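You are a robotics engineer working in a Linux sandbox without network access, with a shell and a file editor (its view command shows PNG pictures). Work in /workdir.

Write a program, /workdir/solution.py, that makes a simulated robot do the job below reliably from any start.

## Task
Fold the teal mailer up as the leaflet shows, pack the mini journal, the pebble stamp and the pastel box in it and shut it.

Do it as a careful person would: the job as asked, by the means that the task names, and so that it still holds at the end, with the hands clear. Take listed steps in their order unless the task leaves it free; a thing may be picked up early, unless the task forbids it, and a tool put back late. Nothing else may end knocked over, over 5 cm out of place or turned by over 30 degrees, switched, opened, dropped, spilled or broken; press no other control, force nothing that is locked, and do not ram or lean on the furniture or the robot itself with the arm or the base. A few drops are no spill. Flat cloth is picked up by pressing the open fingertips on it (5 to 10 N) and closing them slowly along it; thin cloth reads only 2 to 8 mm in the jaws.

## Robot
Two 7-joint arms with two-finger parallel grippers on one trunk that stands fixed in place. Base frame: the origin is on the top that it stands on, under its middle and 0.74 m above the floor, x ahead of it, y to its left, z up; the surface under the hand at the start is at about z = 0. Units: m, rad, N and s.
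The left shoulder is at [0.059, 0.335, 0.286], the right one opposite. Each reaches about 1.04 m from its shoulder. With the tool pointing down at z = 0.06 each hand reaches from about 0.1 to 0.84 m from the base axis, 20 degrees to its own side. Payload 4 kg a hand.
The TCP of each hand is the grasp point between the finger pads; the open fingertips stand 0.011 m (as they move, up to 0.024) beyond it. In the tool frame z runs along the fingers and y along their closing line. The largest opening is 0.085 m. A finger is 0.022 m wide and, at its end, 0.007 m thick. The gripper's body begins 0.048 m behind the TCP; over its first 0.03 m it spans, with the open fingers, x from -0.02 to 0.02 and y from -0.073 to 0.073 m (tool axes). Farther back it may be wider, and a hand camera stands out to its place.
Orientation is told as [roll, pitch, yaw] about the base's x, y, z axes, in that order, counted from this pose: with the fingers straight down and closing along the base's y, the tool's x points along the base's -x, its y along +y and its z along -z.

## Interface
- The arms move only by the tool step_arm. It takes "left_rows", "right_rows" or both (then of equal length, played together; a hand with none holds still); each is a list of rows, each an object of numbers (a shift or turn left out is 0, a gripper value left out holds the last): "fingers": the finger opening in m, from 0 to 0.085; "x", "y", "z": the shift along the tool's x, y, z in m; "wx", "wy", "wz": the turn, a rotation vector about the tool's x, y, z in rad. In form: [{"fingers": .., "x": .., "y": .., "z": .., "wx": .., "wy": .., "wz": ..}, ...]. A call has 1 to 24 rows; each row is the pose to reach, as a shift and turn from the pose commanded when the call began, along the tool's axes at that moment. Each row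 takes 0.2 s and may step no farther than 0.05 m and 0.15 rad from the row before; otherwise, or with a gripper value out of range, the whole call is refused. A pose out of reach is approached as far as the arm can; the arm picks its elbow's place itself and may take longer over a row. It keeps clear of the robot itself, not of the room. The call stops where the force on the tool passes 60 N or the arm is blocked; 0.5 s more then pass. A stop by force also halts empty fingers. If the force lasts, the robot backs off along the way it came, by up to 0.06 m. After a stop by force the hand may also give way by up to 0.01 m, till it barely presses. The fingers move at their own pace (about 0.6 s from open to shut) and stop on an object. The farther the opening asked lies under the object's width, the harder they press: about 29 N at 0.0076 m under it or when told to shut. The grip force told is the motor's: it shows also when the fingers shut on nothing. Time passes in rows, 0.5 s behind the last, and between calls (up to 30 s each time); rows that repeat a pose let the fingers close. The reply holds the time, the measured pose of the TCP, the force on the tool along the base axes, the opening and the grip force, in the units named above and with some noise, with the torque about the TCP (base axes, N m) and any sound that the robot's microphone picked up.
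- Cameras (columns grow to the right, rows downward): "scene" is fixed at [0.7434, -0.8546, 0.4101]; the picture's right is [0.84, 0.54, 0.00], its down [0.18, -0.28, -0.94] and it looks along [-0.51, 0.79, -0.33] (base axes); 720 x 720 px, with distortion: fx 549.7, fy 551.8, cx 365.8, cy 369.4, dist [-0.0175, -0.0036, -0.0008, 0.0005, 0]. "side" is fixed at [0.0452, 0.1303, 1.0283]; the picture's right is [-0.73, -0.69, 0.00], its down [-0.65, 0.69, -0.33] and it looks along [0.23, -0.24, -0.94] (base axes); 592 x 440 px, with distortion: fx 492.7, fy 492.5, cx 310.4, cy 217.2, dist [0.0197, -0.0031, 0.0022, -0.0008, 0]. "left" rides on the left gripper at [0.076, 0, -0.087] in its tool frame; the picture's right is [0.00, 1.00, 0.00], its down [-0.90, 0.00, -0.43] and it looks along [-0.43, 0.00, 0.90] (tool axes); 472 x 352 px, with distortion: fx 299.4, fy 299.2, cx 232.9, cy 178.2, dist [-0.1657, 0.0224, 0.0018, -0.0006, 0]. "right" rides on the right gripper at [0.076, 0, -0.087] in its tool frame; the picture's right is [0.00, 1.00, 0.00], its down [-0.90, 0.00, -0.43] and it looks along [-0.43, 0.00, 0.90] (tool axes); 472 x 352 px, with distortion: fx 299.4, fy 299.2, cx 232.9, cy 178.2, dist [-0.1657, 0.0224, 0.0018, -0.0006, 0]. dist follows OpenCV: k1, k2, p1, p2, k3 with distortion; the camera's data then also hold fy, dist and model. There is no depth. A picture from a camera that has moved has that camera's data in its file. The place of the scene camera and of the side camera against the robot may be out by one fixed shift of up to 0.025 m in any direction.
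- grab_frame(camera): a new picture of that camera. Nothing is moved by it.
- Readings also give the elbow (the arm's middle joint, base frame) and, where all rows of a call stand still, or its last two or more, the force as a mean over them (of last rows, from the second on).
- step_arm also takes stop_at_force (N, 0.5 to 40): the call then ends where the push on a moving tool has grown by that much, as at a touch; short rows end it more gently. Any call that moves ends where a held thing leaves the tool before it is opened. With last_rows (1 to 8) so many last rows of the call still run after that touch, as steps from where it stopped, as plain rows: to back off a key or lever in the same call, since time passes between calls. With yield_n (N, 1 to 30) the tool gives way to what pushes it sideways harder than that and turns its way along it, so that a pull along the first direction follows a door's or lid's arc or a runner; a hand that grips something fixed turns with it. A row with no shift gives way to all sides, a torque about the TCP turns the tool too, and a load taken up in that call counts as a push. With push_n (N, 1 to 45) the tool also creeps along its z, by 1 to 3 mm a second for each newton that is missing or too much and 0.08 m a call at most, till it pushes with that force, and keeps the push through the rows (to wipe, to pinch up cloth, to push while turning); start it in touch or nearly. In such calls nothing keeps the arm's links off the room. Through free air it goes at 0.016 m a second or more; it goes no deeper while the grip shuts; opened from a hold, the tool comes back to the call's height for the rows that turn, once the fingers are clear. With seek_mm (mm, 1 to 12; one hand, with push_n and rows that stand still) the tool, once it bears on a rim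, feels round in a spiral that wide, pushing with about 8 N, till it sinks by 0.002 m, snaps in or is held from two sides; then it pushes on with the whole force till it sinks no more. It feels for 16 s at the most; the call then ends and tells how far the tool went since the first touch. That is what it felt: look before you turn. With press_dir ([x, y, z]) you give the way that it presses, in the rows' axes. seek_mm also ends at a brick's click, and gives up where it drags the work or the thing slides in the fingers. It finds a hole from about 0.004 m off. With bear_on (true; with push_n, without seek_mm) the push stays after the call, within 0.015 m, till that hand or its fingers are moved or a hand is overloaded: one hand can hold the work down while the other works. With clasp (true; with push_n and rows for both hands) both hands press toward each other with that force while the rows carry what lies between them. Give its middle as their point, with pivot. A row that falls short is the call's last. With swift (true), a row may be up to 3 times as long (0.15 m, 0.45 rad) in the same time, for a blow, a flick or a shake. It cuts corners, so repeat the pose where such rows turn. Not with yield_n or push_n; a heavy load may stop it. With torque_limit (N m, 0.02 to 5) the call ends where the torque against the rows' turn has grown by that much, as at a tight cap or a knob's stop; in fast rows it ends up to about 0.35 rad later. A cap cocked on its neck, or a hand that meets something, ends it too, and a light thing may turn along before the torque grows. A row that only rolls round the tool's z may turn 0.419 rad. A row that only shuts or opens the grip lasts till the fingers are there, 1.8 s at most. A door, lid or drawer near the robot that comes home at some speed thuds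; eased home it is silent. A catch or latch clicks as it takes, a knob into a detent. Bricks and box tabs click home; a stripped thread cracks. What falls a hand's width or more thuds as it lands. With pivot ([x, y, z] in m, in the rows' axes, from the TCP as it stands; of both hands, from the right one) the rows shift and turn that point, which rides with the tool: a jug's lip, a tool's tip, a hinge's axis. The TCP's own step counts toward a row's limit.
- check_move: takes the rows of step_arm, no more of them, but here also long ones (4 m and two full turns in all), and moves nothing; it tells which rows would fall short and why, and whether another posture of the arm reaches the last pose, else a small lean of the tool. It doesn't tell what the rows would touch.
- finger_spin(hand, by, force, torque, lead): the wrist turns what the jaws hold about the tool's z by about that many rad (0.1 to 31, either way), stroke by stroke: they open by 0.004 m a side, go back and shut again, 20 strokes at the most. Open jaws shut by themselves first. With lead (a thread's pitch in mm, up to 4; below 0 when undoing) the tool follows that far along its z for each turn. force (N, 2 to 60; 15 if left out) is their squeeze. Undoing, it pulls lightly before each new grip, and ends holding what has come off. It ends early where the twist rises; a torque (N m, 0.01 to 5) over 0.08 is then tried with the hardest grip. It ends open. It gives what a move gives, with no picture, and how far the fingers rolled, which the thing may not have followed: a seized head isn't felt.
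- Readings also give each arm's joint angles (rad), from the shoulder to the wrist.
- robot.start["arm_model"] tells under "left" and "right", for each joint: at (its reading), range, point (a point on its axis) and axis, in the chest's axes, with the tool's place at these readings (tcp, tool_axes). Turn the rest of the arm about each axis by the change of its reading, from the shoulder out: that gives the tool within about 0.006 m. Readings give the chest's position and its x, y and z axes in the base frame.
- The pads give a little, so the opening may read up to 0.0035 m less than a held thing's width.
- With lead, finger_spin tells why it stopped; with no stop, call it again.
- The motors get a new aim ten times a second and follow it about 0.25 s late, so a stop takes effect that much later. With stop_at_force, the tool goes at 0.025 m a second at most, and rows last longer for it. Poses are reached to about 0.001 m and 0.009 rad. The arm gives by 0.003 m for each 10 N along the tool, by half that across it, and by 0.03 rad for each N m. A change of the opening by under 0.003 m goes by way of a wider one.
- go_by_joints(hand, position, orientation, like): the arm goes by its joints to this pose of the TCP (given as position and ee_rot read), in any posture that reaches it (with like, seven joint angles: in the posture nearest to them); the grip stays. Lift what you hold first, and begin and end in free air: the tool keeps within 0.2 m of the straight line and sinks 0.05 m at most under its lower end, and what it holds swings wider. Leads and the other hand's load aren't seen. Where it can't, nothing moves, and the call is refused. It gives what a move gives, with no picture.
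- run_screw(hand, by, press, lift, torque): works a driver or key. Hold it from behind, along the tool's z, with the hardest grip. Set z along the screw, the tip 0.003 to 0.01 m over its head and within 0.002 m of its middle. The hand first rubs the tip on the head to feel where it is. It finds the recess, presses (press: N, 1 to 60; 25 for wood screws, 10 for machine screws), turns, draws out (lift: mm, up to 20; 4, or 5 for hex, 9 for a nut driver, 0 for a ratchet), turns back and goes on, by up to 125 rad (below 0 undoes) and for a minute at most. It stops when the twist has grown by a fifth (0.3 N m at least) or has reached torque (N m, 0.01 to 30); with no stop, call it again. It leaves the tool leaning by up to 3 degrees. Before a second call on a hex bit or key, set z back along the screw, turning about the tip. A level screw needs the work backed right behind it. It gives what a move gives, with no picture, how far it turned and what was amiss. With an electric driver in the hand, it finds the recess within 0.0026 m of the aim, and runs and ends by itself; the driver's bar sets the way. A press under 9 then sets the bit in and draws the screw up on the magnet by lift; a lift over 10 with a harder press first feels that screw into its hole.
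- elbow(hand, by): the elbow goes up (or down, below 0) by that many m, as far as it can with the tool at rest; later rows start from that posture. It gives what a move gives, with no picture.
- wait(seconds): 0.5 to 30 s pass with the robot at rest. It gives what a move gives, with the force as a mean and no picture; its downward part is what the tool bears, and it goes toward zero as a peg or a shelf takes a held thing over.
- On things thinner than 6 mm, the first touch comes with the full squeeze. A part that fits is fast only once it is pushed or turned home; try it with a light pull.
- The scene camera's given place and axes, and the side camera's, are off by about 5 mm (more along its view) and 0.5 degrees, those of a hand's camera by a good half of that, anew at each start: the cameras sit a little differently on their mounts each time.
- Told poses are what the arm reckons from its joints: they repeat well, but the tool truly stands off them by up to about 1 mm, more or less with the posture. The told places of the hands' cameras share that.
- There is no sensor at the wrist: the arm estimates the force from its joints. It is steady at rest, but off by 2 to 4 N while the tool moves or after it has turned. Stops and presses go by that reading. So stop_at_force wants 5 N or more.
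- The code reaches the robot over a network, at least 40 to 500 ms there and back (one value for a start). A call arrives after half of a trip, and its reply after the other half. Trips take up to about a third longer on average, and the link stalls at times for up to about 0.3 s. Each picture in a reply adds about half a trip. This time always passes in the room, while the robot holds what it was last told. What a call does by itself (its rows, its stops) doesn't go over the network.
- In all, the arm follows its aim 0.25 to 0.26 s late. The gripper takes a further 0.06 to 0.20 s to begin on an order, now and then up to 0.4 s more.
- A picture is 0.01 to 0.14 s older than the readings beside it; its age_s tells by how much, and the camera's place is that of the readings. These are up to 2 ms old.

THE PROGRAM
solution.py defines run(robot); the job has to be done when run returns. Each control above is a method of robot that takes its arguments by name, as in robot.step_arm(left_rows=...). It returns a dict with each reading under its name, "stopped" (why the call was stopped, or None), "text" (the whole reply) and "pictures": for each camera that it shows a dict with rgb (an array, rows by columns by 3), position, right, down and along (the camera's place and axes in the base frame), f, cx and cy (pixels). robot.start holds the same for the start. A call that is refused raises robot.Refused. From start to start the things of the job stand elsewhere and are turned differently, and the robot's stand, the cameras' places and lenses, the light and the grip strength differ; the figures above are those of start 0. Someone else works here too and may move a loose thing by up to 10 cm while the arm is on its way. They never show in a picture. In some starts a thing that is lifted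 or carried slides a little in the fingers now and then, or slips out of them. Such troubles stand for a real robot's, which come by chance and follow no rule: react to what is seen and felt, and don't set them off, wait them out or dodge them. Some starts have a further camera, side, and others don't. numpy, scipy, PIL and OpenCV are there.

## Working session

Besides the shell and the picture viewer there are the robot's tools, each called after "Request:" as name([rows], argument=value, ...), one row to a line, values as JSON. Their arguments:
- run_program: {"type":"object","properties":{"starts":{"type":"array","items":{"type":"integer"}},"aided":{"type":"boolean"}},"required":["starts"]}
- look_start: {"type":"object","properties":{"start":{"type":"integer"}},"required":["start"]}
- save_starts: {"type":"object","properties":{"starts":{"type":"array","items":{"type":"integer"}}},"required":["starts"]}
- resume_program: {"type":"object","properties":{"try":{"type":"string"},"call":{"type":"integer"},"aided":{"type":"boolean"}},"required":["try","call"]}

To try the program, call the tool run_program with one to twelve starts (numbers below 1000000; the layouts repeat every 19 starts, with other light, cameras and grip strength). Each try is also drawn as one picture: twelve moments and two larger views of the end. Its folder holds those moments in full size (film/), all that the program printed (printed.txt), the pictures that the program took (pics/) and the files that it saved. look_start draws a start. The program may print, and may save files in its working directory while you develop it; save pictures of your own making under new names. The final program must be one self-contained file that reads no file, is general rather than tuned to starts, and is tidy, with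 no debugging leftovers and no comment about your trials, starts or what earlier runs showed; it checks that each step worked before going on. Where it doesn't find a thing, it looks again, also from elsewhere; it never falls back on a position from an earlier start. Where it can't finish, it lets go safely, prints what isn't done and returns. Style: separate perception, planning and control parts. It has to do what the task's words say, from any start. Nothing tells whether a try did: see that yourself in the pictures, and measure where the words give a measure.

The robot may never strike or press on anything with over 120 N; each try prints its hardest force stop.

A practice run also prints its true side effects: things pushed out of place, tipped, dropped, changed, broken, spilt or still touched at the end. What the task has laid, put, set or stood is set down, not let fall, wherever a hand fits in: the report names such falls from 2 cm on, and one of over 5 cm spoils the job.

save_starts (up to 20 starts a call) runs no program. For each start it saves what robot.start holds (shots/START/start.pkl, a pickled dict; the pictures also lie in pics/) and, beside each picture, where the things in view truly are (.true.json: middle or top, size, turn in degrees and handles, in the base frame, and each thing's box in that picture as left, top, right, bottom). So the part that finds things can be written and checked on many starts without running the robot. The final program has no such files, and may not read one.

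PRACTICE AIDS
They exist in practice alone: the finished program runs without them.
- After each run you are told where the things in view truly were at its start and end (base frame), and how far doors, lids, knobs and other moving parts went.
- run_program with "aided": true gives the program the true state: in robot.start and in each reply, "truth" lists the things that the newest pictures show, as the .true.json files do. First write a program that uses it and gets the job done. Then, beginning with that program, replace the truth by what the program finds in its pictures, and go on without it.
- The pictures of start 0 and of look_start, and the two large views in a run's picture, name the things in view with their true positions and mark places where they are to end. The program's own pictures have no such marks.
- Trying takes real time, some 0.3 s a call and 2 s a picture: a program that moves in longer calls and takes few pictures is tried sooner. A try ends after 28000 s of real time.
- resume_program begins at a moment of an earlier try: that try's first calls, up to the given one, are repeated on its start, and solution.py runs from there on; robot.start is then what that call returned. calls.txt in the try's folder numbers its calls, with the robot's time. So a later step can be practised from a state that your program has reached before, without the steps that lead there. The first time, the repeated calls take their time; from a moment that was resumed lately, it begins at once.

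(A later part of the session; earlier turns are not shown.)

```bash
cd /workdir && cat src/d_strokes.py
```

```text
# ======================================================================
# Planning: the strokes, in the mailer frame
# ======================================================================

HOLD_FORCE = 46.0
CREASE_DWELL = 9.0
SLOW = 8.0


@dataclass
class Key:
    """A pose on a stroke.

    `pace` is the length of the rows that lead to it. With `feel` a touch on the way there ends the stroke.
    A holding hand goes on down from it till it presses with the force `push`.
    """
    tcp: np.ndarray
    tool: np.ndarray
    opening: float = 0.0
    pace: float = 0.03
    dwell: float = 0.0
    feel: bool = False
    push: float = 0.0
    mark: str = None

    def placed(self, place):
        origin, axes = frame_of(place)
        return replace(self, tcp=origin + axes @ self.tcp, tool=axes @ self.tool)


@dataclass
class Step:
    """One fold: ways to hold the card down, ways to make the stroke, and the angles it leaves.

    The first of these angles may fall short by `shortfall`. With `in_line` the stroke pushes hard
    along X and would turn the card unless it is held in line with that push.
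    """
    name: str
    holds: list
    strokes: list
    leaves: dict
    shortfall: float = 22.0
    workers: tuple = HANDS
    in_line: bool = False


def key(point, tool, opening=0.0, contact=(0, 0), pace=30.0, **more):
    """The pose that puts a place on the fingertips (`contact`, along the tool's x and y) at a point."""
    tcp = np.asarray(point, float) - tool @ [*contact, fingertip_lead(opening)]
    return Key(tcp * MM, tool, opening * MM, pace * MM, **more)


def variants(stroke, *fixed, **choices):
    return [stroke(*fixed, **dict(zip(choices, values))) for values in itertools.product(*choices.values())]


def lower_side(axis):
    return -np.sign(round(axis[2], 3))


def hold(spot, toward, tilt, flip, height=CARD, depth=12.0, push=HOLD_FORCE):
    """Press the shut fingers on the card. They lean only along their stiff direction."""
    tool = lean(heading(toward), tilt) @ upright(heading(toward) * flip)
    contact = (FINGER_HALF_WIDTH * lower_side(tool[:, 0]), 0)
    point = np.append(spot, height)
    return [key(point - 90 * tool[:, 2], tool, 0, contact), key(point + 6 * Z, tool, 0, contact),
            key(point - depth * Z, tool, 0, contact, SLOW, dwell=0.4, push=push)]


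def pinch(point, tool):
    """Come down over an upright panel and shut the fingers on it."""
    point = np.asarray(point, float)
    return [key(point - 70 * tool[:, 2], tool, 60), key(point, tool, 60), key(point, tool, 0, dwell=0.8)]


def take_handle(crease, outward, along, sway, flip):
    """Pinch a panel that stands half up or upright on a crease across X, to slide the mailer by it."""
    def at(out, z, opening, **more):
        return key([crease + out * outward, along, z], lean(Y, sway) @ upright(Y * flip), opening, **more)

    return [at(13, 95, 80), at(13, 30, 80), at(2, 30, 25, pace=5), at(0, 30, 0, dwell=0.8)]


def drop_handle(keys):
    return [replace(keys[-2], dwell=0.6), keys[1], keys[0]]


def square_front_wall(along, sway, flip):
    """Pinch the front wall upright, since folding its ears has pushed it outward."""
    keys = take_handle(HALF_DEPTH, 1, along, sway, flip)
    return keys + [replace(keys[-1], dwell=3)] + drop_handle(keys)


def handles(folds):
    panels = (("front wall", HALF_DEPTH, 1), ("tuck flap", -HALF_DEPTH - WALL - LID, -1))
    raised = [(crease, outward) for name, crease, outward in panels if folds.get(name, 0) > 35]
    return variants(take_handle, *raised[0], along=(40, -40), sway=(0, -20, 20), flip=(1, -1)) if raised else []


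def pinch_side_wall(side, tilt):
    return pinch([22, (SIDE_CREASE - WALL_TOP / 2) * side, 38], lean(X, tilt) @ upright(X))


class Edge:
    """Poses of the side of the shut fingers against a panel whose crease lies `crease` mm out."""

    def __init__(self, outward, crease, along, sway, flip):
        self.outward, self.crease, self.along, self.sway, self.flip = outward, crease, along, sway, flip

    def at(self, out, z, tilt=0.0, **more):
        across = np.cross(Z, self.outward)
        tool = lean(self.outward, tilt) @ lean(across, self.sway) @ upright(self.outward * self.flip)
        contact = (-FINGER_HALF_WIDTH * self.flip, FINGER_THICKNESS * lower_side(tool[:, 1]))
        return key(self.outward * (self.crease + out) + across * self.along + Z * z, tool, 0, contact, **more)

    def bend(self, radius, angle, tilt=0.0, **more):
        out, z = polar(radius, angle) + polar(CARD / 2, angle - 90)
        return self.at(out, CARD / 2 + z, tilt, **more)

    def prise(self, length, bite=13.0):
        """Push against the edge of a flat panel and lift it by friction."""
        keys = [self.at(length + 7, 40), self.at(length + 7, 4), self.at(length + 6, -1.5, pace=SLOW),
                self.at(length - bite, -3.2, pace=SLOW, mark="in")]
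        for angle in np.linspace(0, 55, 9)[1:]:
            out, z = polar(length - bite, angle) + polar(CARD, angle - 90)
            keys.append(self.at(out, CARD / 2 + z))
        keys[-1].mark = "lift"
        return keys

    def overbend(self, depth, tilt):
        """Bend a raised wall nearly flat, pressing down to a height of `depth`, and let the crease set."""
        return ([self.bend(52, angle, tilt) for angle in (85, 100, 115, 128, 140)]
                + [self.at(-44, (depth + 30) / 2, tilt, pace=SLOW, mark="half"), self.at(-45, depth, tilt, pace=SLOW, dwell=CREASE_DWELL, mark="over")]
                + [self.bend(53, angle, tilt) for angle in (145, 125, 100)])


def prise_flap(outward, crease, length, along, sway, flip):
    """Lift a flat panel and bend it enough to stay half up."""
    edge = Edge(outward, crease, along, sway, flip)
    return (edge.prise(length) + [edge.bend(length - 11, angle) for angle in (68, 85, 100)]
            + [edge.bend(length - 11, 110, dwell=1), edge.at(10, length - 4), edge.at(length, length),
               edge.at(length, 85)])


def crease_front_wall(along, sway, tilt, flip):
    edge = Edge(X, HALF_DEPTH, along, sway, flip)
    way_in = [edge.at(65, 90, tilt), edge.at(62, 30, tilt), edge.at(22, 42, tilt)]
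    return way_in + edge.overbend(12, tilt) + [edge.at(25, 52, tilt), edge.at(50, 90, tilt)]


def raise_back_wall(along, sway, flip):
    """Pinch the tuck flap and pull the lid and the back wall up by it."""
    def at(out, z, opening=0, tilt=0, **more):
        tool = lean(X, tilt) @ lean(Y, sway) @ upright(Y * flip)
        return key([-HALF_DEPTH - out, along, z], tool, opening, **more)

    def arc(angle, opening=0, tilt=0, stretch=0, up=28.5, **more):
        out, z = polar(WALL + LID + stretch, angle) + polar(up, 90 + tilt)
        return at(out, z + CARD / 2, opening, tilt, **more)

    return ([at(186, 75, 80), at(186, 30, 80), at(175, 30, 25, pace=5), arc(0, dwell=0.6, mark="pinch")]
            + [arc(angle, stretch=min(5, angle / 10)) for angle in np.arange(12.5, 100, 12.5)]
            + [arc(100, stretch=5, dwell=5, mark="up"), arc(85, stretch=2), arc(70), arc(55, tilt=10),
               arc(40, tilt=25, mark="re"), arc(45, 60, dwell=0.5), arc(45, 60, up=80)])


def crease_back_wall(along, sway, tilt):
    """Push the lid upright from behind and overbend the back wall; the holding hand bends the lid back."""
    edge = Edge(-X, HALF_DEPTH, along, sway, 1)
    return ([edge.at(190, 110), edge.at(185, 14), edge.at(110, 14, tilt / 2), edge.at(45, 28, tilt), edge.at(23, 45, tilt)]
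            + edge.overbend(2, tilt) + [edge.at(23, 40, tilt), edge.at(63, 20, tilt), edge.at(175, 20), edge.at(200, 100)])


def fold_ear(end, side):
    """Sweep an ear inwards from far out, since overbending its wall has splayed it.

    At a back ear the hand also has to lean clear of the lid's wing.
    """
    wide, sway = (25, 0) if end > 0 else (42, 7)

    def at(x, y, z, tilt, sway=0, **more):
        return key([x * end, y * side, z], lean(X, sway) @ lean(Y * side, tilt) @ upright(X), **more)

    def bend(angle, radius=38, tilt=25, sway=sway, **more):
        normal = polar(1, angle)
        standoff = CARD / 2 + np.abs(normal) @ [FINGER_HALF_WIDTH, FINGER_THICKNESS + 1]
        x, y = [HALF_DEPTH + CARD / 2, EAR_CREASE] + polar(radius, angle + 90) + standoff * normal
        return at(x, y, 13, tilt, sway, **more)

    return [at(122, 195, 75, wide), at(122, 130, 13, wide), at(92, 134, 13, wide), bend(0, 44, wide, 0, mark="b"),
            bend(30, 44, wide, 0), bend(60, 38, (wide + 25) / 2), bend(90), bend(120), bend(138),
            bend(156, dwell=CREASE_DWELL, mark="over"), bend(120), at(24, 110, 13, 25, sway), at(24, 135, 13, 25, sway),
            at(20, 160, 70, 25)]


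def prise_inner_wall(side, along, sway):
    edge = Edge(Y * side, SIDE_CREASE + WALL + WALL_TOP / 2, -along * side, sway, 1)
    return (edge.prise(INNER_WALL + WALL_TOP / 2, bite=11) + [edge.bend(52, 68, 5), edge.bend(52, 88, 15)]
            + [edge.bend(52, 106, 25, dwell=4, mark="over"), edge.at(13, 58, 20), edge.at(60, 56, 10), edge.at(60, 85, 10)])


def raise_outer_wall(side, sway):
    """Pinch the inner wall and pull the outer wall up by it."""
    tool = lean(X, sway) @ upright(X)

    def at(y, z, opening, **more):
        return key([0, y * side, z], tool, opening, **more)

    def arc(angle, opening=0, **more):
        out, z = polar(WALL, angle) + polar(WALL_TOP, (angle + 90) / 2)
        return at(SIDE_CREASE + out, z + 29.5, opening, **more)

    return ([at(184, 80, 80), at(184, 26, 80), at(168, 34, 25, pace=5), arc(0, dwell=0.6, mark="pinch")]
            + [arc(angle) for angle in range(15, 90, 15)]
            + [arc(93, dwell=4, mark="up"), arc(75), arc(60), arc(60, 50), at(135, 135, 50)])


def iron_wall_top(side):
    """Lay the inner wall over the ears and press the narrow wall top flat, which would otherwise not bend."""
    edge = Edge(Y * side, SIDE_CREASE, 0, 0, 1)
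    return [edge.at(95, 125), edge.at(85, 72), edge.at(45, 80), edge.at(10, 90), edge.at(-14, 88),
            edge.at(-17, 70, pace=SLOW), edge.at(-27, 58, pace=4), edge.at(-28, 48, pace=4, dwell=CREASE_DWELL, mark="iron"), edge.at(-20, 75, pace=SLOW),
            edge.at(10, 95), edge.at(70, 110)]


def roll_inner_wall(side, sway):
    """One finger rolls the inner wall over the ears; then the jaws squeeze the double wall till its tabs click."""
    def at(y, z, tilt, opening, finger, **more):
        tool = lean(Y * side, tilt) @ lean(X, sway) @ upright(X)
        return key([0, y * side, z], tool, opening, (0, finger * np.sign(tool[1, 1] * side) * opening / 2), **more)

    return [at(195, 90, 30, 50, 1), at(150, 38, 35, 55, 1), at(118, 48, 32, 55, 1), at(98, 52, 28, 50, 1),
            at(98, 50, 12, 44, 1), at(99, 46, 0, 37, 1), at(99, 12, 0, 31, 1, pace=SLOW, dwell=0.4, mark="j"),
            at(99, 14, 0, 20, 1), at(95, 18, 0, 3, 0, pace=1, dwell=1, mark="shut"), at(95, 10, 0, 7, 0, pace=2, dwell=0.6, mark="k"),
            at(95, 6, 0, 10, 0, pace=2, dwell=1, mark="l"), at(95, 6, 0, 14, 0, dwell=0.6, mark="m"),
            at(95, 10, 0, 40, 0, dwell=0.6), at(95, 80, 0, 40, 0), at(93, 80, 0, 0, 0, dwell=0.6, mark="free"), at(93, 70, 0, 0, 0),
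            at(93, 50, 0, 0, 0, pace=4, dwell=4, mark="press"), at(93, 70, 0, 0, 0, pace=SLOW), at(100, 110, 0, 0, 0)]


def fold_wing(side, flip):
    """Push the wing forward until the lid stands, then slide the jaws over the lid and the wing."""
    tool = lean(Y * side, 45) @ upright(Y * side * flip)

    def at(back, front, y, z, **more):
        return key([(back + front) / 2, y * side, z], tool, front - back, **more)

    return [at(-140, -140, 195, 125), at(-135, -135, 120, 86), at(-90, -90, 120, 104), at(-52, -52, 118, 116),
            at(-48, -38, 108, 122, mark="c"), at(-90, -38, 102, 124, mark="d"), at(-90, -36, 74, 124, mark="e"), at(-66, -34, 70, 124),
            at(-60, -33, 56, 124, mark="g"), at(-59, -39, 55, 124, dwell=CREASE_DWELL, mark="over"), at(-66, -22, 66, 124),
            at(-78, -20, 90, 126), at(-78, -20, 140, 160)]


def on_tuck(lid, tuck, along, off=0.0):
    """X and Z of a point `along` the tuck flap and `off` its outside, at the given lid and flap angles."""
    hinge = np.array([-HALF_DEPTH - CARD / 2, WALL + CARD / 2])
    return hinge + polar(LID, 90 - lid) + polar(along, 90 - lid - tuck) + polar(off, 180 - lid - tuck)


def fold_tuck(along, sway, flip):
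    """Pinch the tuck flap and fold it forward, which also leans the lid back out of the way."""
    def at(x, z, tilt, opening, **more):
        return key([x, along, z], lean(X, tilt) @ lean(Y, sway) @ upright(Y * flip), opening, **more)

    return ([at(-68, 250, 0, 80), at(-68, 205, 0, 80), at(*on_tuck(-5, 5, 30), 0, 0, pace=5, dwell=0.6, mark="pinch")]
            + [at(*on_tuck(-70 * t, 105 * t, 30), 35 * t, 0) for t in (0.25, 0.5, 0.75)]
            + [at(*on_tuck(-70, 105, 30), 35, 0, dwell=5, mark="over"), at(*on_tuck(-55, 80, 30), 25, 0),
               at(*on_tuck(-38, 58, 30), 20, 0, mark="bent"), at(*on_tuck(-38, 58, 30), 20, 50, dwell=0.4), at(*on_tuck(-38, 58, 80), 20, 50)])


def shut_lid(along, sway, flip):
    """One finger curls the tuck flap in behind the front wall; the other presses the lid home."""
    def at(x, z, tilt, opening, finger, **more):
        tool = lean(X, tilt) @ lean(Y, sway) @ upright(Y * flip)
        return key([x, along, z], tool, opening, (0, finger * np.sign(tool[0, 1]) * opening / 2), **more)

    curl = ((-35, 58, 0, 0), (-15, 58, 0, 0), (0, 60, 0, 20), (20, 64, 0, 55), (40, 74, 5, 68), (52, 88, 12, 68), (57, 100, 16, 65), (61, 109, 18, 60),
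            (66, 109, 20, 58), (71, 107, 20, 58))
    return ([at(-185, 230, 0, 0, 0), at(-175, 160, 0, 0, 0)]
            + [at(*on_tuck(lid, tuck, 36, CARD / 2), tilt, opening, 1, mark=f"L{lid}" if lid > 30 or lid == -15 else None) for lid, tuck, tilt, opening in curl]
            + [at(-3, 76, 10, 70, -1, mark="down"), at(10, 69, 0, 70, -1), at(25, 61, 0, 60, -1, dwell=CREASE_DWELL, mark="press"),
               at(25, 130, 0, 60, -1)])


def folding_steps():
    both, sways = (1, -1), (0, -15, 15)

    def holds(spots, towards, tilts, **more):
        return variants(hold, tilt=tilts, toward=towards, spot=spots, flip=(1,), **more)

    def between_walls(y, towards):
        return [hold([0, y] - polar(11 + 0.9 * tilt, toward), toward, tilt, 1) for toward in towards for tilt in (12, 25)]

    beside = [hold((-25, 150 * s), toward * s, tilt, 1) for s in SIDES for toward in (60, 90) for tilt in (10, 25)]
    steps = [
        Step("prise the front wall", holds([(-28, -55), (-28, 55), (-28, 0)], (90, 270, 135, 225, 180), (15, 30)),
             variants(prise_flap, X, HALF_DEPTH, WALL, along=(35, -35, 70, -70), sway=sways, flip=both),
             {"front wall": 52}, in_line=True),
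        Step("prise the tuck flap", holds([(-140, -45), (-140, 45), (-140, 0)], (-90, 90, -45, 45, 0), (15, 30)),
             variants(prise_flap, -X, HALF_DEPTH + WALL + LID, TUCK, along=(30, -30, 48, -48), sway=sways, flip=both),
             {"tuck flap": 52}, in_line=True),
        Step("raise the back wall", holds([(20, -60), (20, 60)], (-90, -45, 0, 45, 90), (18,)),
             variants(raise_back_wall, along=(30, -30), sway=sways, flip=both), {"back wall": 46, "tuck flap": 21}, 15),
        Step("crease the back wall", holds([(24, -55), (24, 55)], (0,), (22,)),
             variants(crease_back_wall, along=(45, -45), sway=sways, tilt=(20,)),
             {"back wall": 90, "lid": -34, "tuck flap": 17, "left back ear": -44, "right back ear": -44}, 7),
        Step("crease the front wall", beside,
             variants(crease_front_wall, along=(35, -35), sway=sways, tilt=(0, 15), flip=both),
             {"front wall": 91, "left front ear": -27, "right front ear": -27}, 7),
    ]
    floor = {s: between_walls(-55 * s, (-90 * s, -45 * s, 0)) for s in SIDES}
    for s, side in SIDES.items():
        for e, end in ((1, "front"), (-1, "back")):
            steps.append(Step(f"fold the {side} {end} ear", floor[s], [fold_ear(e, s)], {f"{side} {end} ear": 88}))
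    for s, side in reversed(SIDES.items()):
        steps += [
            Step(f"prise the {side} inner wall", holds([(10, 128 * s)], towards=(-90 * s,), tilts=(14,)),
                 variants(prise_inner_wall, s, along=(0,), sway=sways), {f"{side} inner wall": 55}),
            Step(f"raise the {side} outer wall", floor[s], variants(raise_outer_wall, s, sway=(0, 12)),
                 {f"{side} outer wall": 50, f"{side} inner wall": 28}),
            Step(f"iron the {side} wall top", floor[s], [iron_wall_top(s)], {f"{side} wall top": 50}),
            Step(f"roll the {side} inner wall", floor[s], variants(roll_inner_wall, s, sway=(0, 12)),
                 {f"{side} outer wall": 90, f"{side} wall top": 90, f"{side} inner wall": 90}),
        ]
    steps.append(Step("square the front wall", None,
                      variants(square_front_wall, along=(0,), sway=sways, flip=both), {"front wall": 90}))
    for s, side in SIDES.items():
        steps.append(Step(f"fold the {side} lid wing", holds([(-5, -14 * s)], towards=(0,), tilts=(0,), push=(40,)),
                          variants(fold_wing, s, flip=(1,)), {f"{side} lid wing": 92, "lid": -13}))
    steps.append(Step("fold the tuck flap", variants(pinch_side_wall, side=SIDES, tilt=(15,)),
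                      variants(fold_tuck, along=(40, -40), sway=sways, flip=both), {"tuck flap": 57, "lid": -35}))
    return steps


def shutting_step():
    holds = [hold((15, 112 * s), 90 * s, 25, 1, WALL - 3, 17, push=0) for s in SIDES]
    return Step("shut the lid", holds, variants(shut_lid, along=(0,), sway=(0, -15, 15), flip=(1, -1)), {"lid": 90, "tuck flap": 90})


GRIP_DEPTH = 10.0
PACKING_X = -4.0
PACKING_HALF_LENGTH = 76.5
SET_DOWN_Y = 21.0
CARRY_HEIGHTS = (30.0, 82.0)


def on_thing(thing, tilt, foot, slack, spot=(0, 0), **more):
    """The jaws round a thing whose foot is at a height, `slack` wider than the thing, the camera towards X."""
    return key([*spot, foot + thing.height - GRIP_DEPTH], lean(X, tilt) @ upright(X), thing.width + slack, **more)


def gripping(thing, tilt, foot, spot=(0, 0), **more):
    return replace(on_thing(thing, tilt, foot, 0, spot, **more), opening=(thing.width - 13) * MM)


def pick_up(thing, tilt, level):
    return [on_thing(thing, tilt, 90, WIDE_OPEN - thing.width), on_thing(thing, tilt, 70, 26),
            on_thing(thing, tilt, level + 2, 26, pace=5, feel=True), gripping(thing, tilt, level, dwell=1.0)]


def put_in(thing, tilt, spot):
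    """Lower a thing into the mailer till it touches."""
    return [gripping(thing, tilt, CARRY_HEIGHTS[1], spot), gripping(thing, tilt, 16, spot, pace=5, feel=True),
            gripping(thing, tilt, CARD - 6, spot, pace=2, feel=True)]


def packing_step(thing, y, hand, tilt):
    return Step(f"pack the {thing.name}", None, [put_in(thing, tilt, (PACKING_X, y))], {}, workers=(hand,))


def footprint(thing, place):
    """The lowest and the highest X and Y (mm) of a thing at a place in the mailer frame."""
    corners = to_world(place, thing.corners())[:, :2] / MM
    return np.array([corners.min(0), corners.max(0)])


def set_down_y(packed, side):
    """Where to lower a thing: into the widest gap between those packed, but near the middle, where the hand fits."""
    spans = sorted(tuple(footprint(thing, place)[:, 1]) for thing, place in packed.items())
    gaps = np.r_[-PACKING_HALF_LENGTH, np.ravel(spans), PACKING_HALF_LENGTH].reshape(-1, 2)
    return np.clip(gaps[np.diff(gaps).argmax()].mean() + side * SET_DOWN_Y, -SET_DOWN_Y, SET_DOWN_Y)


def push_aside(thing, place, side, tilt):
    """Push a thing along the mailer's floor to its side, stopping short of where the lid's wing comes down."""
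    def at(y, z, **more):
        return key([np.clip(place[0] / MM, -15, 15), y * side, z], lean(X, tilt) @ upright(X), **more)

    behind = min(footprint(thing, place)[:, 1] * side) - FINGER_THICKNESS - 5
    crosswise = abs(np.cos(place[2])) > 0.7
    end = PACKING_HALF_LENGTH - (thing.length if crosswise else thing.width) - FINGER_THICKNESS
    return [at(0, 130), at(behind, 50), at(behind, 15, pace=3, feel=True), at(end, 15, pace=5, dwell=0.4),
            at(end - 6, 17, pace=SLOW), at(10, 50), at(0, 130)]


def pushing_step(thing, place, side):
    return Step(f"push the {thing.name} aside", None, variants(push_aside, thing, place, side, tilt=(0, 13, 26)), {})


def lies_inside(place):
    return np.all(np.abs(place[:2]) < np.array([HALF_DEPTH, SIDE_CREASE]) * MM)


def lies_aside(thing, place, side):
    return side * place[1] / MM > PACKING_HALF_LENGTH - thing.width / 2 - 6
```

```bash
cd /workdir && cat src/e_planner.py src/f_rig.py
```

```text
# ======================================================================
# Planning: which hand, which posture, and where the mailer should lie
# ======================================================================

SWIVELS = np.radians([0.0, -35.0, 35.0])
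AMPLE = 0.03
ENOUGH = 0.015
JOINT_WEIGHTS = np.array([1, 1, 1, 1, 0.6, 0.6, 0.3])
PLACE_WEIGHTS = np.array([6, 6, 1.5])


def distance_to_rod(points, start, end, radius):
    start, span = np.float32(start), np.float32(np.subtract(end, start))
    offset = points - start
    return norm(offset - np.clip(offset @ span / (span @ span), 0, 1)[..., None] * span) - radius


def telling_poses(strokes, count=6):
    """The first and the last pose of each stroke and the few that lie farthest apart."""
    marks = np.array([np.r_[k.tcp, k.tcp - 0.3 * k.tool[:, 2]] for k in strokes[0]])
    chosen = [0, len(marks) - 1]
    while len(chosen) < min(count, len(marks)):
        chosen.append(norm(marks[:, None] - marks[chosen]).min(1).argmax())
    keys = [[stroke[i] for i in sorted(chosen)] for stroke in strokes]
    return np.array([[k.tcp for k in row] for row in keys]), np.array([[k.tool for k in row] for row in keys])


def shortest_free_path(nodes, weights, room_at, wanted):
    """A chain of nodes from the first to the second that keeps the wanted room; None if there is none."""
    room = np.minimum(room_at(nodes), wanted)
    useful = np.union1d([0, 1], np.flatnonzero(room >= wanted)[:120])
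    nodes, room = nodes[useful], room[useful]
    cost = norm((nodes[:, None] - nodes) * weights) + 0.4
    for _ in range(200):
        previous = dijkstra(cost, indices=1, return_predecessors=True)[1]
        if previous[0] < 0:
            return None
        path = [0]
        while path[-1] != 1:
            a, b = path[-1], previous[path[-1]]
            between = np.linspace(nodes[a], nodes[b], int(25 * cost[a, b]))
            if room_at(between).min() < min(room[a], room[b]) - 0.004:
                cost[a, b] = cost[b, a] = 0
                break
            path.append(b)
        else:
            return nodes[path[1:]]
    return None


def places_between(start, goal):
    """The start, the goal and places scattered about the line between them."""
    chance = np.random.default_rng()
    between = start + chance.random((600, 1)) * (goal - start) + chance.normal(0, [0.08, 0.08, 0.35], (600, 3))
    return np.vstack([start, goal, between])


def in_small_steps(places):
    legs = [np.linspace(a, b, 2 + int(10 * norm((b - a) * PLACE_WEIGHTS)))[1:] for a, b in zip(places, places[1:])]
    return np.vstack([places[0], *legs])


@dataclass
class Move:
    """A stroke given to a hand, with the joint angles to begin it from."""
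    hand: str
    keys: list
    joints: np.ndarray


class Planner:
    """Rates strokes by their margin: the least room (m) to any limit or obstacle."""

    def __init__(self, arms, room):
        self.arms, self.room = arms, room

    def clearance(self, hand, balls):
        gaps = self.room.clearance(balls)
        gaps[..., 2:] = np.minimum(gaps[..., 2:], balls[..., 2:, 2] + AMPLE)
        for rod in STAND:
            gaps = np.minimum(gaps, distance_to_rod(balls, *rod))
        for owner, arm in self.arms.items():
            last = -4 if owner == hand else None
            base = distance_to_rod(balls[..., :last, :], arm.shoulder * [1, 1, 0], arm.shoulder, BASE_RADIUS)
            gaps[..., :last] = np.minimum(gaps[..., :last], base)
        return (gaps - ARM_RADII).min(-1)

    def options(self, hand, strokes, places, exact):
        """The best few (stroke, swivel) at each place: margins, stroke numbers, first joint angles, balls.

        With `exact` there is one place, and the strokes are rehearsed there.
        """
        tcp, tool = telling_poses(strokes)
        origin, axes = frame_of(places)
        tcp = origin[:, None, None, None] + np.einsum("pij,vkj->pvki", axes, tcp)[:, :, None]
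        tool = (axes[:, None, None] @ tool)[:, :, None]
        joints, balls, room = self.arms[hand].postures(tcp, tool, SWIVELS[:, None])
        margin = np.minimum(room, self.clearance(hand, balls)).min(-1)
        margin -= np.abs(np.diff(joints, axis=3)).max((3, 4)) > 2.0
        reluctance = 0.003 * np.abs(SWIVELS) + 0.002 * np.linspace(0, 1, len(strokes))[:, None]
        margin = (np.minimum(margin, AMPLE + 0.01 * margin) - reluctance).reshape(len(places), -1)
        best = np.argsort(-margin, axis=1, kind="stable")[:, :32 if exact else 12]
        pick = (np.arange(len(places))[:, None], *np.divmod(best, len(SWIVELS)))
        margin, numbers, joints, balls = np.take_along_axis(margin, best, 1), pick[1], joints[pick][:, :, 0], balls[pick]
        if exact:
            rehearsals = [self.rehearse(Move(hand, [k.placed(places[0]) for k in strokes[number]], first))
                          for number, first in zip(numbers[0], joints[0])]
            margin = np.minimum(margin, [room for room, _ in rehearsals])
            balls = np.array([[along for _, along in rehearsals]])
        return margin, numbers, joints, balls

    def pairings(self, step, places, exact):
        """For each place, the best margin of a step and the moves of the holding and the working hand."""
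        found = [(-1.0, None, None)] * len(places)
        levers = np.subtract.outer([keys[-1].tcp[1] for keys in step.holds or []],
                                   [keys[0].tcp[1] for keys in step.strokes])
        steadiness = AMPLE - 0.17 * np.abs(levers) * step.in_line
        for worker in step.workers:
            works, stroke, work_joints, work_balls = self.options(worker, step.strokes, places, exact)
            if not step.holds:
                for p, w in enumerate(works.argmax(1)):
                    if works[p, w] > found[p][0]:
                        found[p] = (works[p, w], None, Move(worker, step.strokes[stroke[p, w]], work_joints[p, w]))
                continue
            hopeful = np.flatnonzero(works.max(1) > -AMPLE)
            if not len(hopeful):
                continue
            holds, grip, hold_joints, hold_balls = self.options(other(worker), step.holds, places[hopeful], exact)
            for n, p in enumerate(hopeful):
                working = np.swapaxes(work_balls[p], 0, 1)
                gaps = np.min([gap_between_arms(hold_balls[n, :, -1], pose) for pose in working]
                              + [gap_between_arms(hold_balls[n, :, 0], pose) for pose in working[[0, -1]]], axis=0)
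                gaps = np.minimum(gaps, steadiness[np.ix_(grip[n], stroke[p])])
                margins = np.minimum(np.minimum(holds[n][:, None], works[p]), gaps)
                h, w = np.unravel_index((margins + 0.05 * (holds[n][:, None] + works[p])).argmax(), margins.shape)
                if margins[h, w] > found[p][0]:
                    found[p] = (margins[h, w], Move(other(worker), step.holds[grip[n, h]], hold_joints[n, h]),
                                Move(worker, step.strokes[stroke[p, w]], work_joints[p, w]))
        return found

    def card_clearance(self, places, card, may_slide_under):
        """Room round the card at each place. Flat card fits under the robot's feet."""
        points = to_world(places, card).astype(np.float32)
        feet = [(arm.shoulder * [1, 1, 0], arm.shoulder, BASE_RADIUS) for arm in self.arms.values()]
        to_robot = np.min([distance_to_rod(points, *rod) for rod in STAND + feet], axis=0)
        to_robot[..., may_slide_under & (card[:, 2] < 0.005)] = 1
        return np.minimum(to_robot, self.room.clearance(points)).min(-1)

    def standing(self, places, folds):
        """Margin of the mailer itself at each place; its floor has to be on the table."""
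        borne = self.room.bears(to_world(places, panel_corners("floor"))).all(-1)
        return np.where(borne, self.card_clearance(places, card_points(folds), True), -1.0)

    def rate(self, step, folds, places, exact=False):
        """As `pairings`, minding also that the panels which the step moves are free."""
        stages = np.array([card_points(folds | {name: (1 - t) * folds.get(name, 0) + t * angle
                                                for name, angle in step.leaves.items()}) for t in (0, 0.5, 1)])
        travel = norm(stages[2] - stages[0])
        swept = np.concatenate(stages[:, travel >= min(0.004, travel.max())])
        free = self.card_clearance(places, swept, False) + ENOUGH
        return [(min(margin, room), *moves) for (margin, *moves), room in zip(self.pairings(step, places, exact), free)]

    def good_places(self, steps, folds, place):
        """Places where the first of the steps can be made; those that serve for more steps come first."""
        chance = np.random.default_rng()
        centres, spread, found = place[None], np.array([0.25, 0.25, 0.9]), []
        for count in (300, 80, 40):
            places = centres[chance.integers(len(centres), size=3000)] + chance.normal(0, spread, (3000, 3))
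            places = places[self.standing(places, folds) > ENOUGH][:count]
            served, margin = np.zeros(len(places)), np.full(len(places), AMPLE)
            alive, state = np.arange(len(places)), dict(folds)
            for step in steps:
                if not len(alive):
                    break
                margins = np.array([found[0] for found in self.rate(step, state, places[alive])])
                alive, margins = alive[margins > ENOUGH], margins[margins > ENOUGH]
                served[alive] += 1
                margin[alive] = np.minimum(margin[alive], margins)
                state |= step.leaves
            scores = served + 60 * margin - 0.5 * norm((places - place) * PLACE_WEIGHTS)
            found = sorted(found + list(zip(scores[served > 0], places[served > 0])), key=lambda pair: -pair[0])
            if found:
                centres, spread = np.array([at for _, at in found[:6]]), np.array([0.04, 0.04, 0.15])
        return [at for _, at in found]

    def reach(self, hand, grip, places, rise=0.0):
        """Margins, joint angles and balls of an arm that holds a key's pose at each of the places."""
        origin, axes = frame_of(places)
        tcp = origin + axes @ grip.tcp + np.multiply.outer(rise, Z)
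        joints, balls, room = self.arms[hand].postures(tcp, axes @ grip.tool, np.zeros(1))
        return np.minimum(room, self.clearance(hand, balls)), joints, balls

    def slide(self, folds, place, goal):
        """A move that takes hold of the mailer, its places and the arm's balls on the way to a goal, or None."""
        nodes = places_between(place, goal)
        nodes = nodes[np.union1d([0, 1], np.flatnonzero(self.standing(nodes, folds) > 0))]
        ways = [(min(self.reach(hand, k, nodes[:2])[0].min() for k in keys), hand, keys)
                for keys in handles(folds) for hand in HANDS]
        for margin, hand, keys in sorted(ways, key=lambda way: -min(way[0], AMPLE) + 0.1 * way[2][0].tool[2, 2])[:4]:
            def room_at(places):
                return np.minimum(self.reach(hand, keys[-1], places)[0], self.standing(places, folds))

            path = shortest_free_path(nodes, PLACE_WEIGHTS, room_at, ENOUGH) if margin > 0.005 else None
            if path is not None:
                move, path = Move(hand, keys, self.reach(hand, keys[0], nodes[:1])[1][0]), in_small_steps([place, *path])
                margin, balls = self.rehearse(replace(move, keys=[keys[-1].placed(at) for at in path]))
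                if margin > 0:
                    return move, path, balls
        return None

    def grips(self, thing, place):
        """Ways to pick up a thing, the best first: hand, tilt, the place as the grip counts it, joint angles."""
        found = []
        for hand, tilt, turn in itertools.product(HANDS, (0, 13, 26), (-np.pi / 2, np.pi / 2)):
            at = place + [0, 0, turn]
            margins, joints, _ = zip(*(self.reach(hand, k, at[None]) for k in pick_up(thing, tilt, 45)[:3:2]))
            if np.min(margins) > 0:
                found.append((min(np.min(margins), 0.01) - 0.0003 * tilt, (hand, tilt, at, joints[0][0])))
        return [grip for _, grip in sorted(found, key=lambda pair: -pair[0])]

    def carry(self, hand, thing, tilt, place, goal, card):
        """Keys that carry a thing level from a place to a goal over the mailer; None if there is no way."""
        grip, tray, lid = gripping(thing, tilt, 0), cKDTree(card[:, :2]), cKDTree(card[card[:, 2] > 0.075])

        def heights(places):
            return np.interp(tray.query(places[:, :2])[0], (0.09, 0.15), CARRY_HEIGHTS[::-1]) * MM

        def room_at(places):
            margins, _, balls = self.reach(hand, grip, places, heights(places) + 0.02)
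            corners = to_world(places, thing.corners()) + (heights(places)[:, None, None] + 0.01) * Z
            return np.min([margins, (lid.query(balls)[0] - ARM_RADII).min(-1), lid.query(corners)[0].min(-1),
                           self.room.clearance(corners).min(-1)], axis=0)

        turn = wrap(goal[2] - place[2])
        for yaw in place[2] + np.array([turn, turn - np.sign(turn) * 2 * np.pi]):
            path = shortest_free_path(places_between(place, np.append(goal[:2], yaw)), PLACE_WEIGHTS, room_at, ENOUGH)
            if path is not None:
                places = in_small_steps([place, *path])
                return [gripping(thing, tilt, foot / MM, pace=20).placed(at) for at, foot in zip(places, heights(places))]
        return None

    def viewpoints(self, hand, point, distance, card):
        """Free postures in which a hand's camera looks at a point, and the slant (degrees) of each view."""
        choices = [(0, 0)] + list(itertools.product((18, 36, 54), range(0, 360, 45)))
        slants, tools = [], []
        for (slant, bearing), side in itertools.product(choices, map(heading, range(0, 360, 30))):
            slants.append(slant)
            tools.append(lean(heading(bearing), slant) @ lean(-side, HAND_CAMERA_PITCH + 5) @ upright(side))
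        slants, tools = np.array(slants), np.array(tools)
        backward = -rotation(-Y * np.radians(HAND_CAMERA_PITCH + 5))[:, 2]
        tcp = point + (distance / np.sqrt(np.cos(np.radians(slants))))[:, None] * (tools @ backward) - tools @ HAND_CAMERA
        joints, balls, room = self.arms[hand].postures(tcp, tools, np.zeros(1))
        gaps = np.minimum(self.clearance(hand, balls), (cKDTree(card).query(balls)[0] - ARM_RADII).min(-1))
        free = (room > 0.01) & (gaps > 0.05)
        return joints[free], slants[free]

    def rehearse(self, move):
        """The margin of a move and the arm's balls at its keys, with the elbow drifting as the robot lets it."""
        arm, postures, reached = self.arms[move.hand], [move.joints], True
        for k in move.keys:
            joints = arm.track(postures[-1], k.tcp, k.tool) if reached else None
            reached = joints is not None
            postures.append(joints if reached else postures[-1])
        postures = np.array(postures[1:])
        balls, slack = arm.balls(postures), np.minimum(arm.high - postures, postures - arm.low).min()
        return min(0.15 * (slack - 0.03), self.clearance(move.hand, balls).min()) if reached else -1.0, balls

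    def gap(self, postures):
        return gap_between_arms(*(self.arms[hand].balls(postures[hand])[None] for hand in HANDS))[0, 0]

    def route(self, hand, start, goal, other_joints, card):
        """Postures that lead a hand from `start` to `goal` in straight joint moves; None if there is no way."""
        arm = self.arms[hand]
        neighbour = self.arms[other(hand)].balls(other_joints)[None]
        tree = cKDTree(card)

        def room_at(postures):
            balls = arm.balls(postures)
            to_card = (tree.query(balls, distance_upper_bound=0.12)[0] - ARM_RADII).min(-1)
            above_table = balls[:, 0, 2] - 0.035
            return np.min([self.clearance(hand, balls), gap_between_arms(balls, neighbour)[:, 0] - 0.01,
                           to_card, above_table], axis=0)

        def way_up(joints):
            """Postures straight above one, and the number of the first that is in the open."""
            chain, (tcp, tool) = [joints], arm.forward(joints)[:2]
            for rise in (0.05, 0.1, 0.17, 0.25):
                if (joints := arm.track(chain[-1], tcp + rise * Z, tool)) is not None:
                    chain.append(joints)
            room = room_at(np.array(chain))
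            return chain, np.argmax((room > ENOUGH) & (np.minimum.accumulate(room) > room[0] - 0.008))

        if norm(goal - start) < 0.05:
            return []
        (leaving, out), (arriving, down) = way_up(start), way_up(goal)
        nodes = np.array([leaving[out], arriving[down]] + leaving[out + 1:] + arriving[down + 1:])
        chance = np.random.default_rng()
        ends = nodes[chance.integers(len(nodes), size=(2, 400))]
        spread = ends[0] + chance.random((400, 1)) * (ends[1] - ends[0]) + chance.normal(0, 0.3, (400, 7))
        spread[::2, 1] -= chance.random(200)
        nodes = np.vstack([nodes, np.clip(spread, arm.low + 0.1, arm.high - 0.1)])
        for wanted in (AMPLE, AMPLE / 3):
            path = shortest_free_path(nodes, JOINT_WEIGHTS, room_at, wanted)
            if path is not None:
                return leaving[1:out + 1] + list(path) + arriving[:down][::-1]
        return None


# ======================================================================
# Control: the robot's calls
# ======================================================================

ROW_TIME = 0.2
ROW_TURN = 0.14
ROWS_PER_CALL = 24
OPENING_STEP = 0.0034
TOUCH = 7.0


class Rig:
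    """Turns keys into calls and keeps the newest readings."""

    def __init__(self, robot):
        self.robot, self.reading, self.heard = robot, robot.start, ""
        self.loaded = None
        chest = np.array(robot.start["chest position"])
        self.arms = {hand: Arm(robot.start["arm_model"][hand], chest) for hand in HANDS}
        self.aim = {hand: Key(*self.pose(hand), self.opening(hand)) for hand in HANDS}

    def pose(self, hand):
        turn = Rotation.from_euler("xyz", self.reading[f"{hand}_ee_rot"]).as_matrix()
        return np.array(self.reading[f"{hand}_position"]), turn @ TOOL_AT_REST

    def joints(self, hand):
        return np.array(self.reading[f"{hand}_joint angles"])

    def opening(self, hand):
        return self.reading[f"{hand}_gripper_width"]

    def force(self, hand):
        return np.array(self.reading[f"{hand}_force"])

    def give(self, hand):
        """How far a hand has been pushed off its aim."""
        return self.pose(hand)[0] - self.aim[hand].tcp

    def picture(self, camera):
        return self.robot.grab_frame(camera=camera)["pictures"][camera]

    def note(self, reply):
        self.reading = reply
        self.heard += reply["text"]
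        return reply

    def take_aim_from_reading(self, hand):
        self.aim[hand] = Key(*self.pose(hand), self.aim[hand].opening)

    def play(self, hand, keys):
        """Go through keys in straight lines. Returns whether a touch ended the move early."""
        rows, last = [], self.aim[hand]
        for goal in keys:
            turn = turn_between(last.tool, goal.tool)
            count = int(np.ceil(max(norm(goal.tcp - last.tcp) / goal.pace, norm(turn) / ROW_TURN,
                                    abs(goal.opening - last.opening) / 0.03, 0.5)))
            leg = [Key(last.tcp + (goal.tcp - last.tcp) * t, last.tool @ rotation(turn * t),
                       last.opening + (goal.opening - last.opening) * t) for t in np.arange(1, count + 1) / count]
            if goal.feel:
                self.send(hand, rows)
                if self.send(hand, leg, stop_at_force=TOUCH):
                    return True
                rows = []
            elif goal.dwell > 1.5:
                self.send(hand, rows + leg)
                self.note(self.robot.wait(seconds=goal.dwell - 1))
                rows = []
            else:
                rows += leg + [goal] * round(goal.dwell / ROW_TIME)
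            last = goal
        return self.send(hand, rows)

    def send(self, hand, rows, **feeling):
        while rows:
            start, batch = self.aim[hand], rows[:ROWS_PER_CALL]
            reply = self.note(self.robot.step_arm(**{f"{hand}_rows": [self.row(start, k) for k in batch]}, **feeling))
            self.aim[hand], done = batch[-1], len(batch)
            if reply["stopped"] or "out of reach" in reply["text"]:
                number = re.search(r"row (\d+)", reply["stopped"] or reply["text"])
                done = min(int(number[1]), done) if number else done
                self.aim[hand] = Key(*self.pose(hand), batch[done - 1].opening)
                if "left the tool" not in (reply["stopped"] or ""):
                    if reply["stopped"] and feeling:
                        return True
                elif self.loaded != hand:
                    return self.play(hand, [replace(k, pace=0.045, dwell=0) for k in rows[done - 1:]])
                raise Setback(reply["stopped"] or f"out of the {hand} hand's reach")
            rows = rows[done:]
        return False

    @staticmethod
    def row(start, goal):
        change = np.r_[start.tool.T @ (goal.tcp - start.tcp), turn_between(start.tool, goal.tool)]
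        fingers = min(round(goal.opening / OPENING_STEP) * OPENING_STEP, WIDE_OPEN * MM)
        return dict(zip(("x", "y", "z", "wx", "wy", "wz"), change.tolist()), fingers=fingers)

    def open(self, hand, opening):
        if abs(self.aim[hand].opening - opening) > MM:
            self.play(hand, [Key(self.aim[hand].tcp, self.aim[hand].tool, opening, dwell=0.4)])

    def shift(self, hand, by, **more):
        aim = self.aim[hand]
        self.play(hand, [Key(aim.tcp + by, aim.tool, aim.opening, **more)])

    def swing(self, hand, joints):
        """A straight move of the joints."""
        tcp, tool = self.arms[hand].forward(joints)[:2]
        orientation = Rotation.from_matrix(tool @ TOOL_AT_REST).as_euler("xyz")
        try:
            self.note(self.robot.go_by_joints(hand=hand, position=tcp.tolist(), orientation=orientation.tolist(),
                                              like=joints.tolist()))
        except self.robot.Refused:
            if norm(joints - self.joints(hand)) < 0.5:
                self.play(hand, [Key(tcp, tool, self.aim[hand].opening)])
            else:
                self.swing(hand, (joints + self.joints(hand)) / 2)
                self.swing(hand, joints)
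        self.take_aim_from_reading(hand)
        if self.reading["stopped"]:
            raise Setback(f"the {hand} hand: {self.reading['stopped']}")
```

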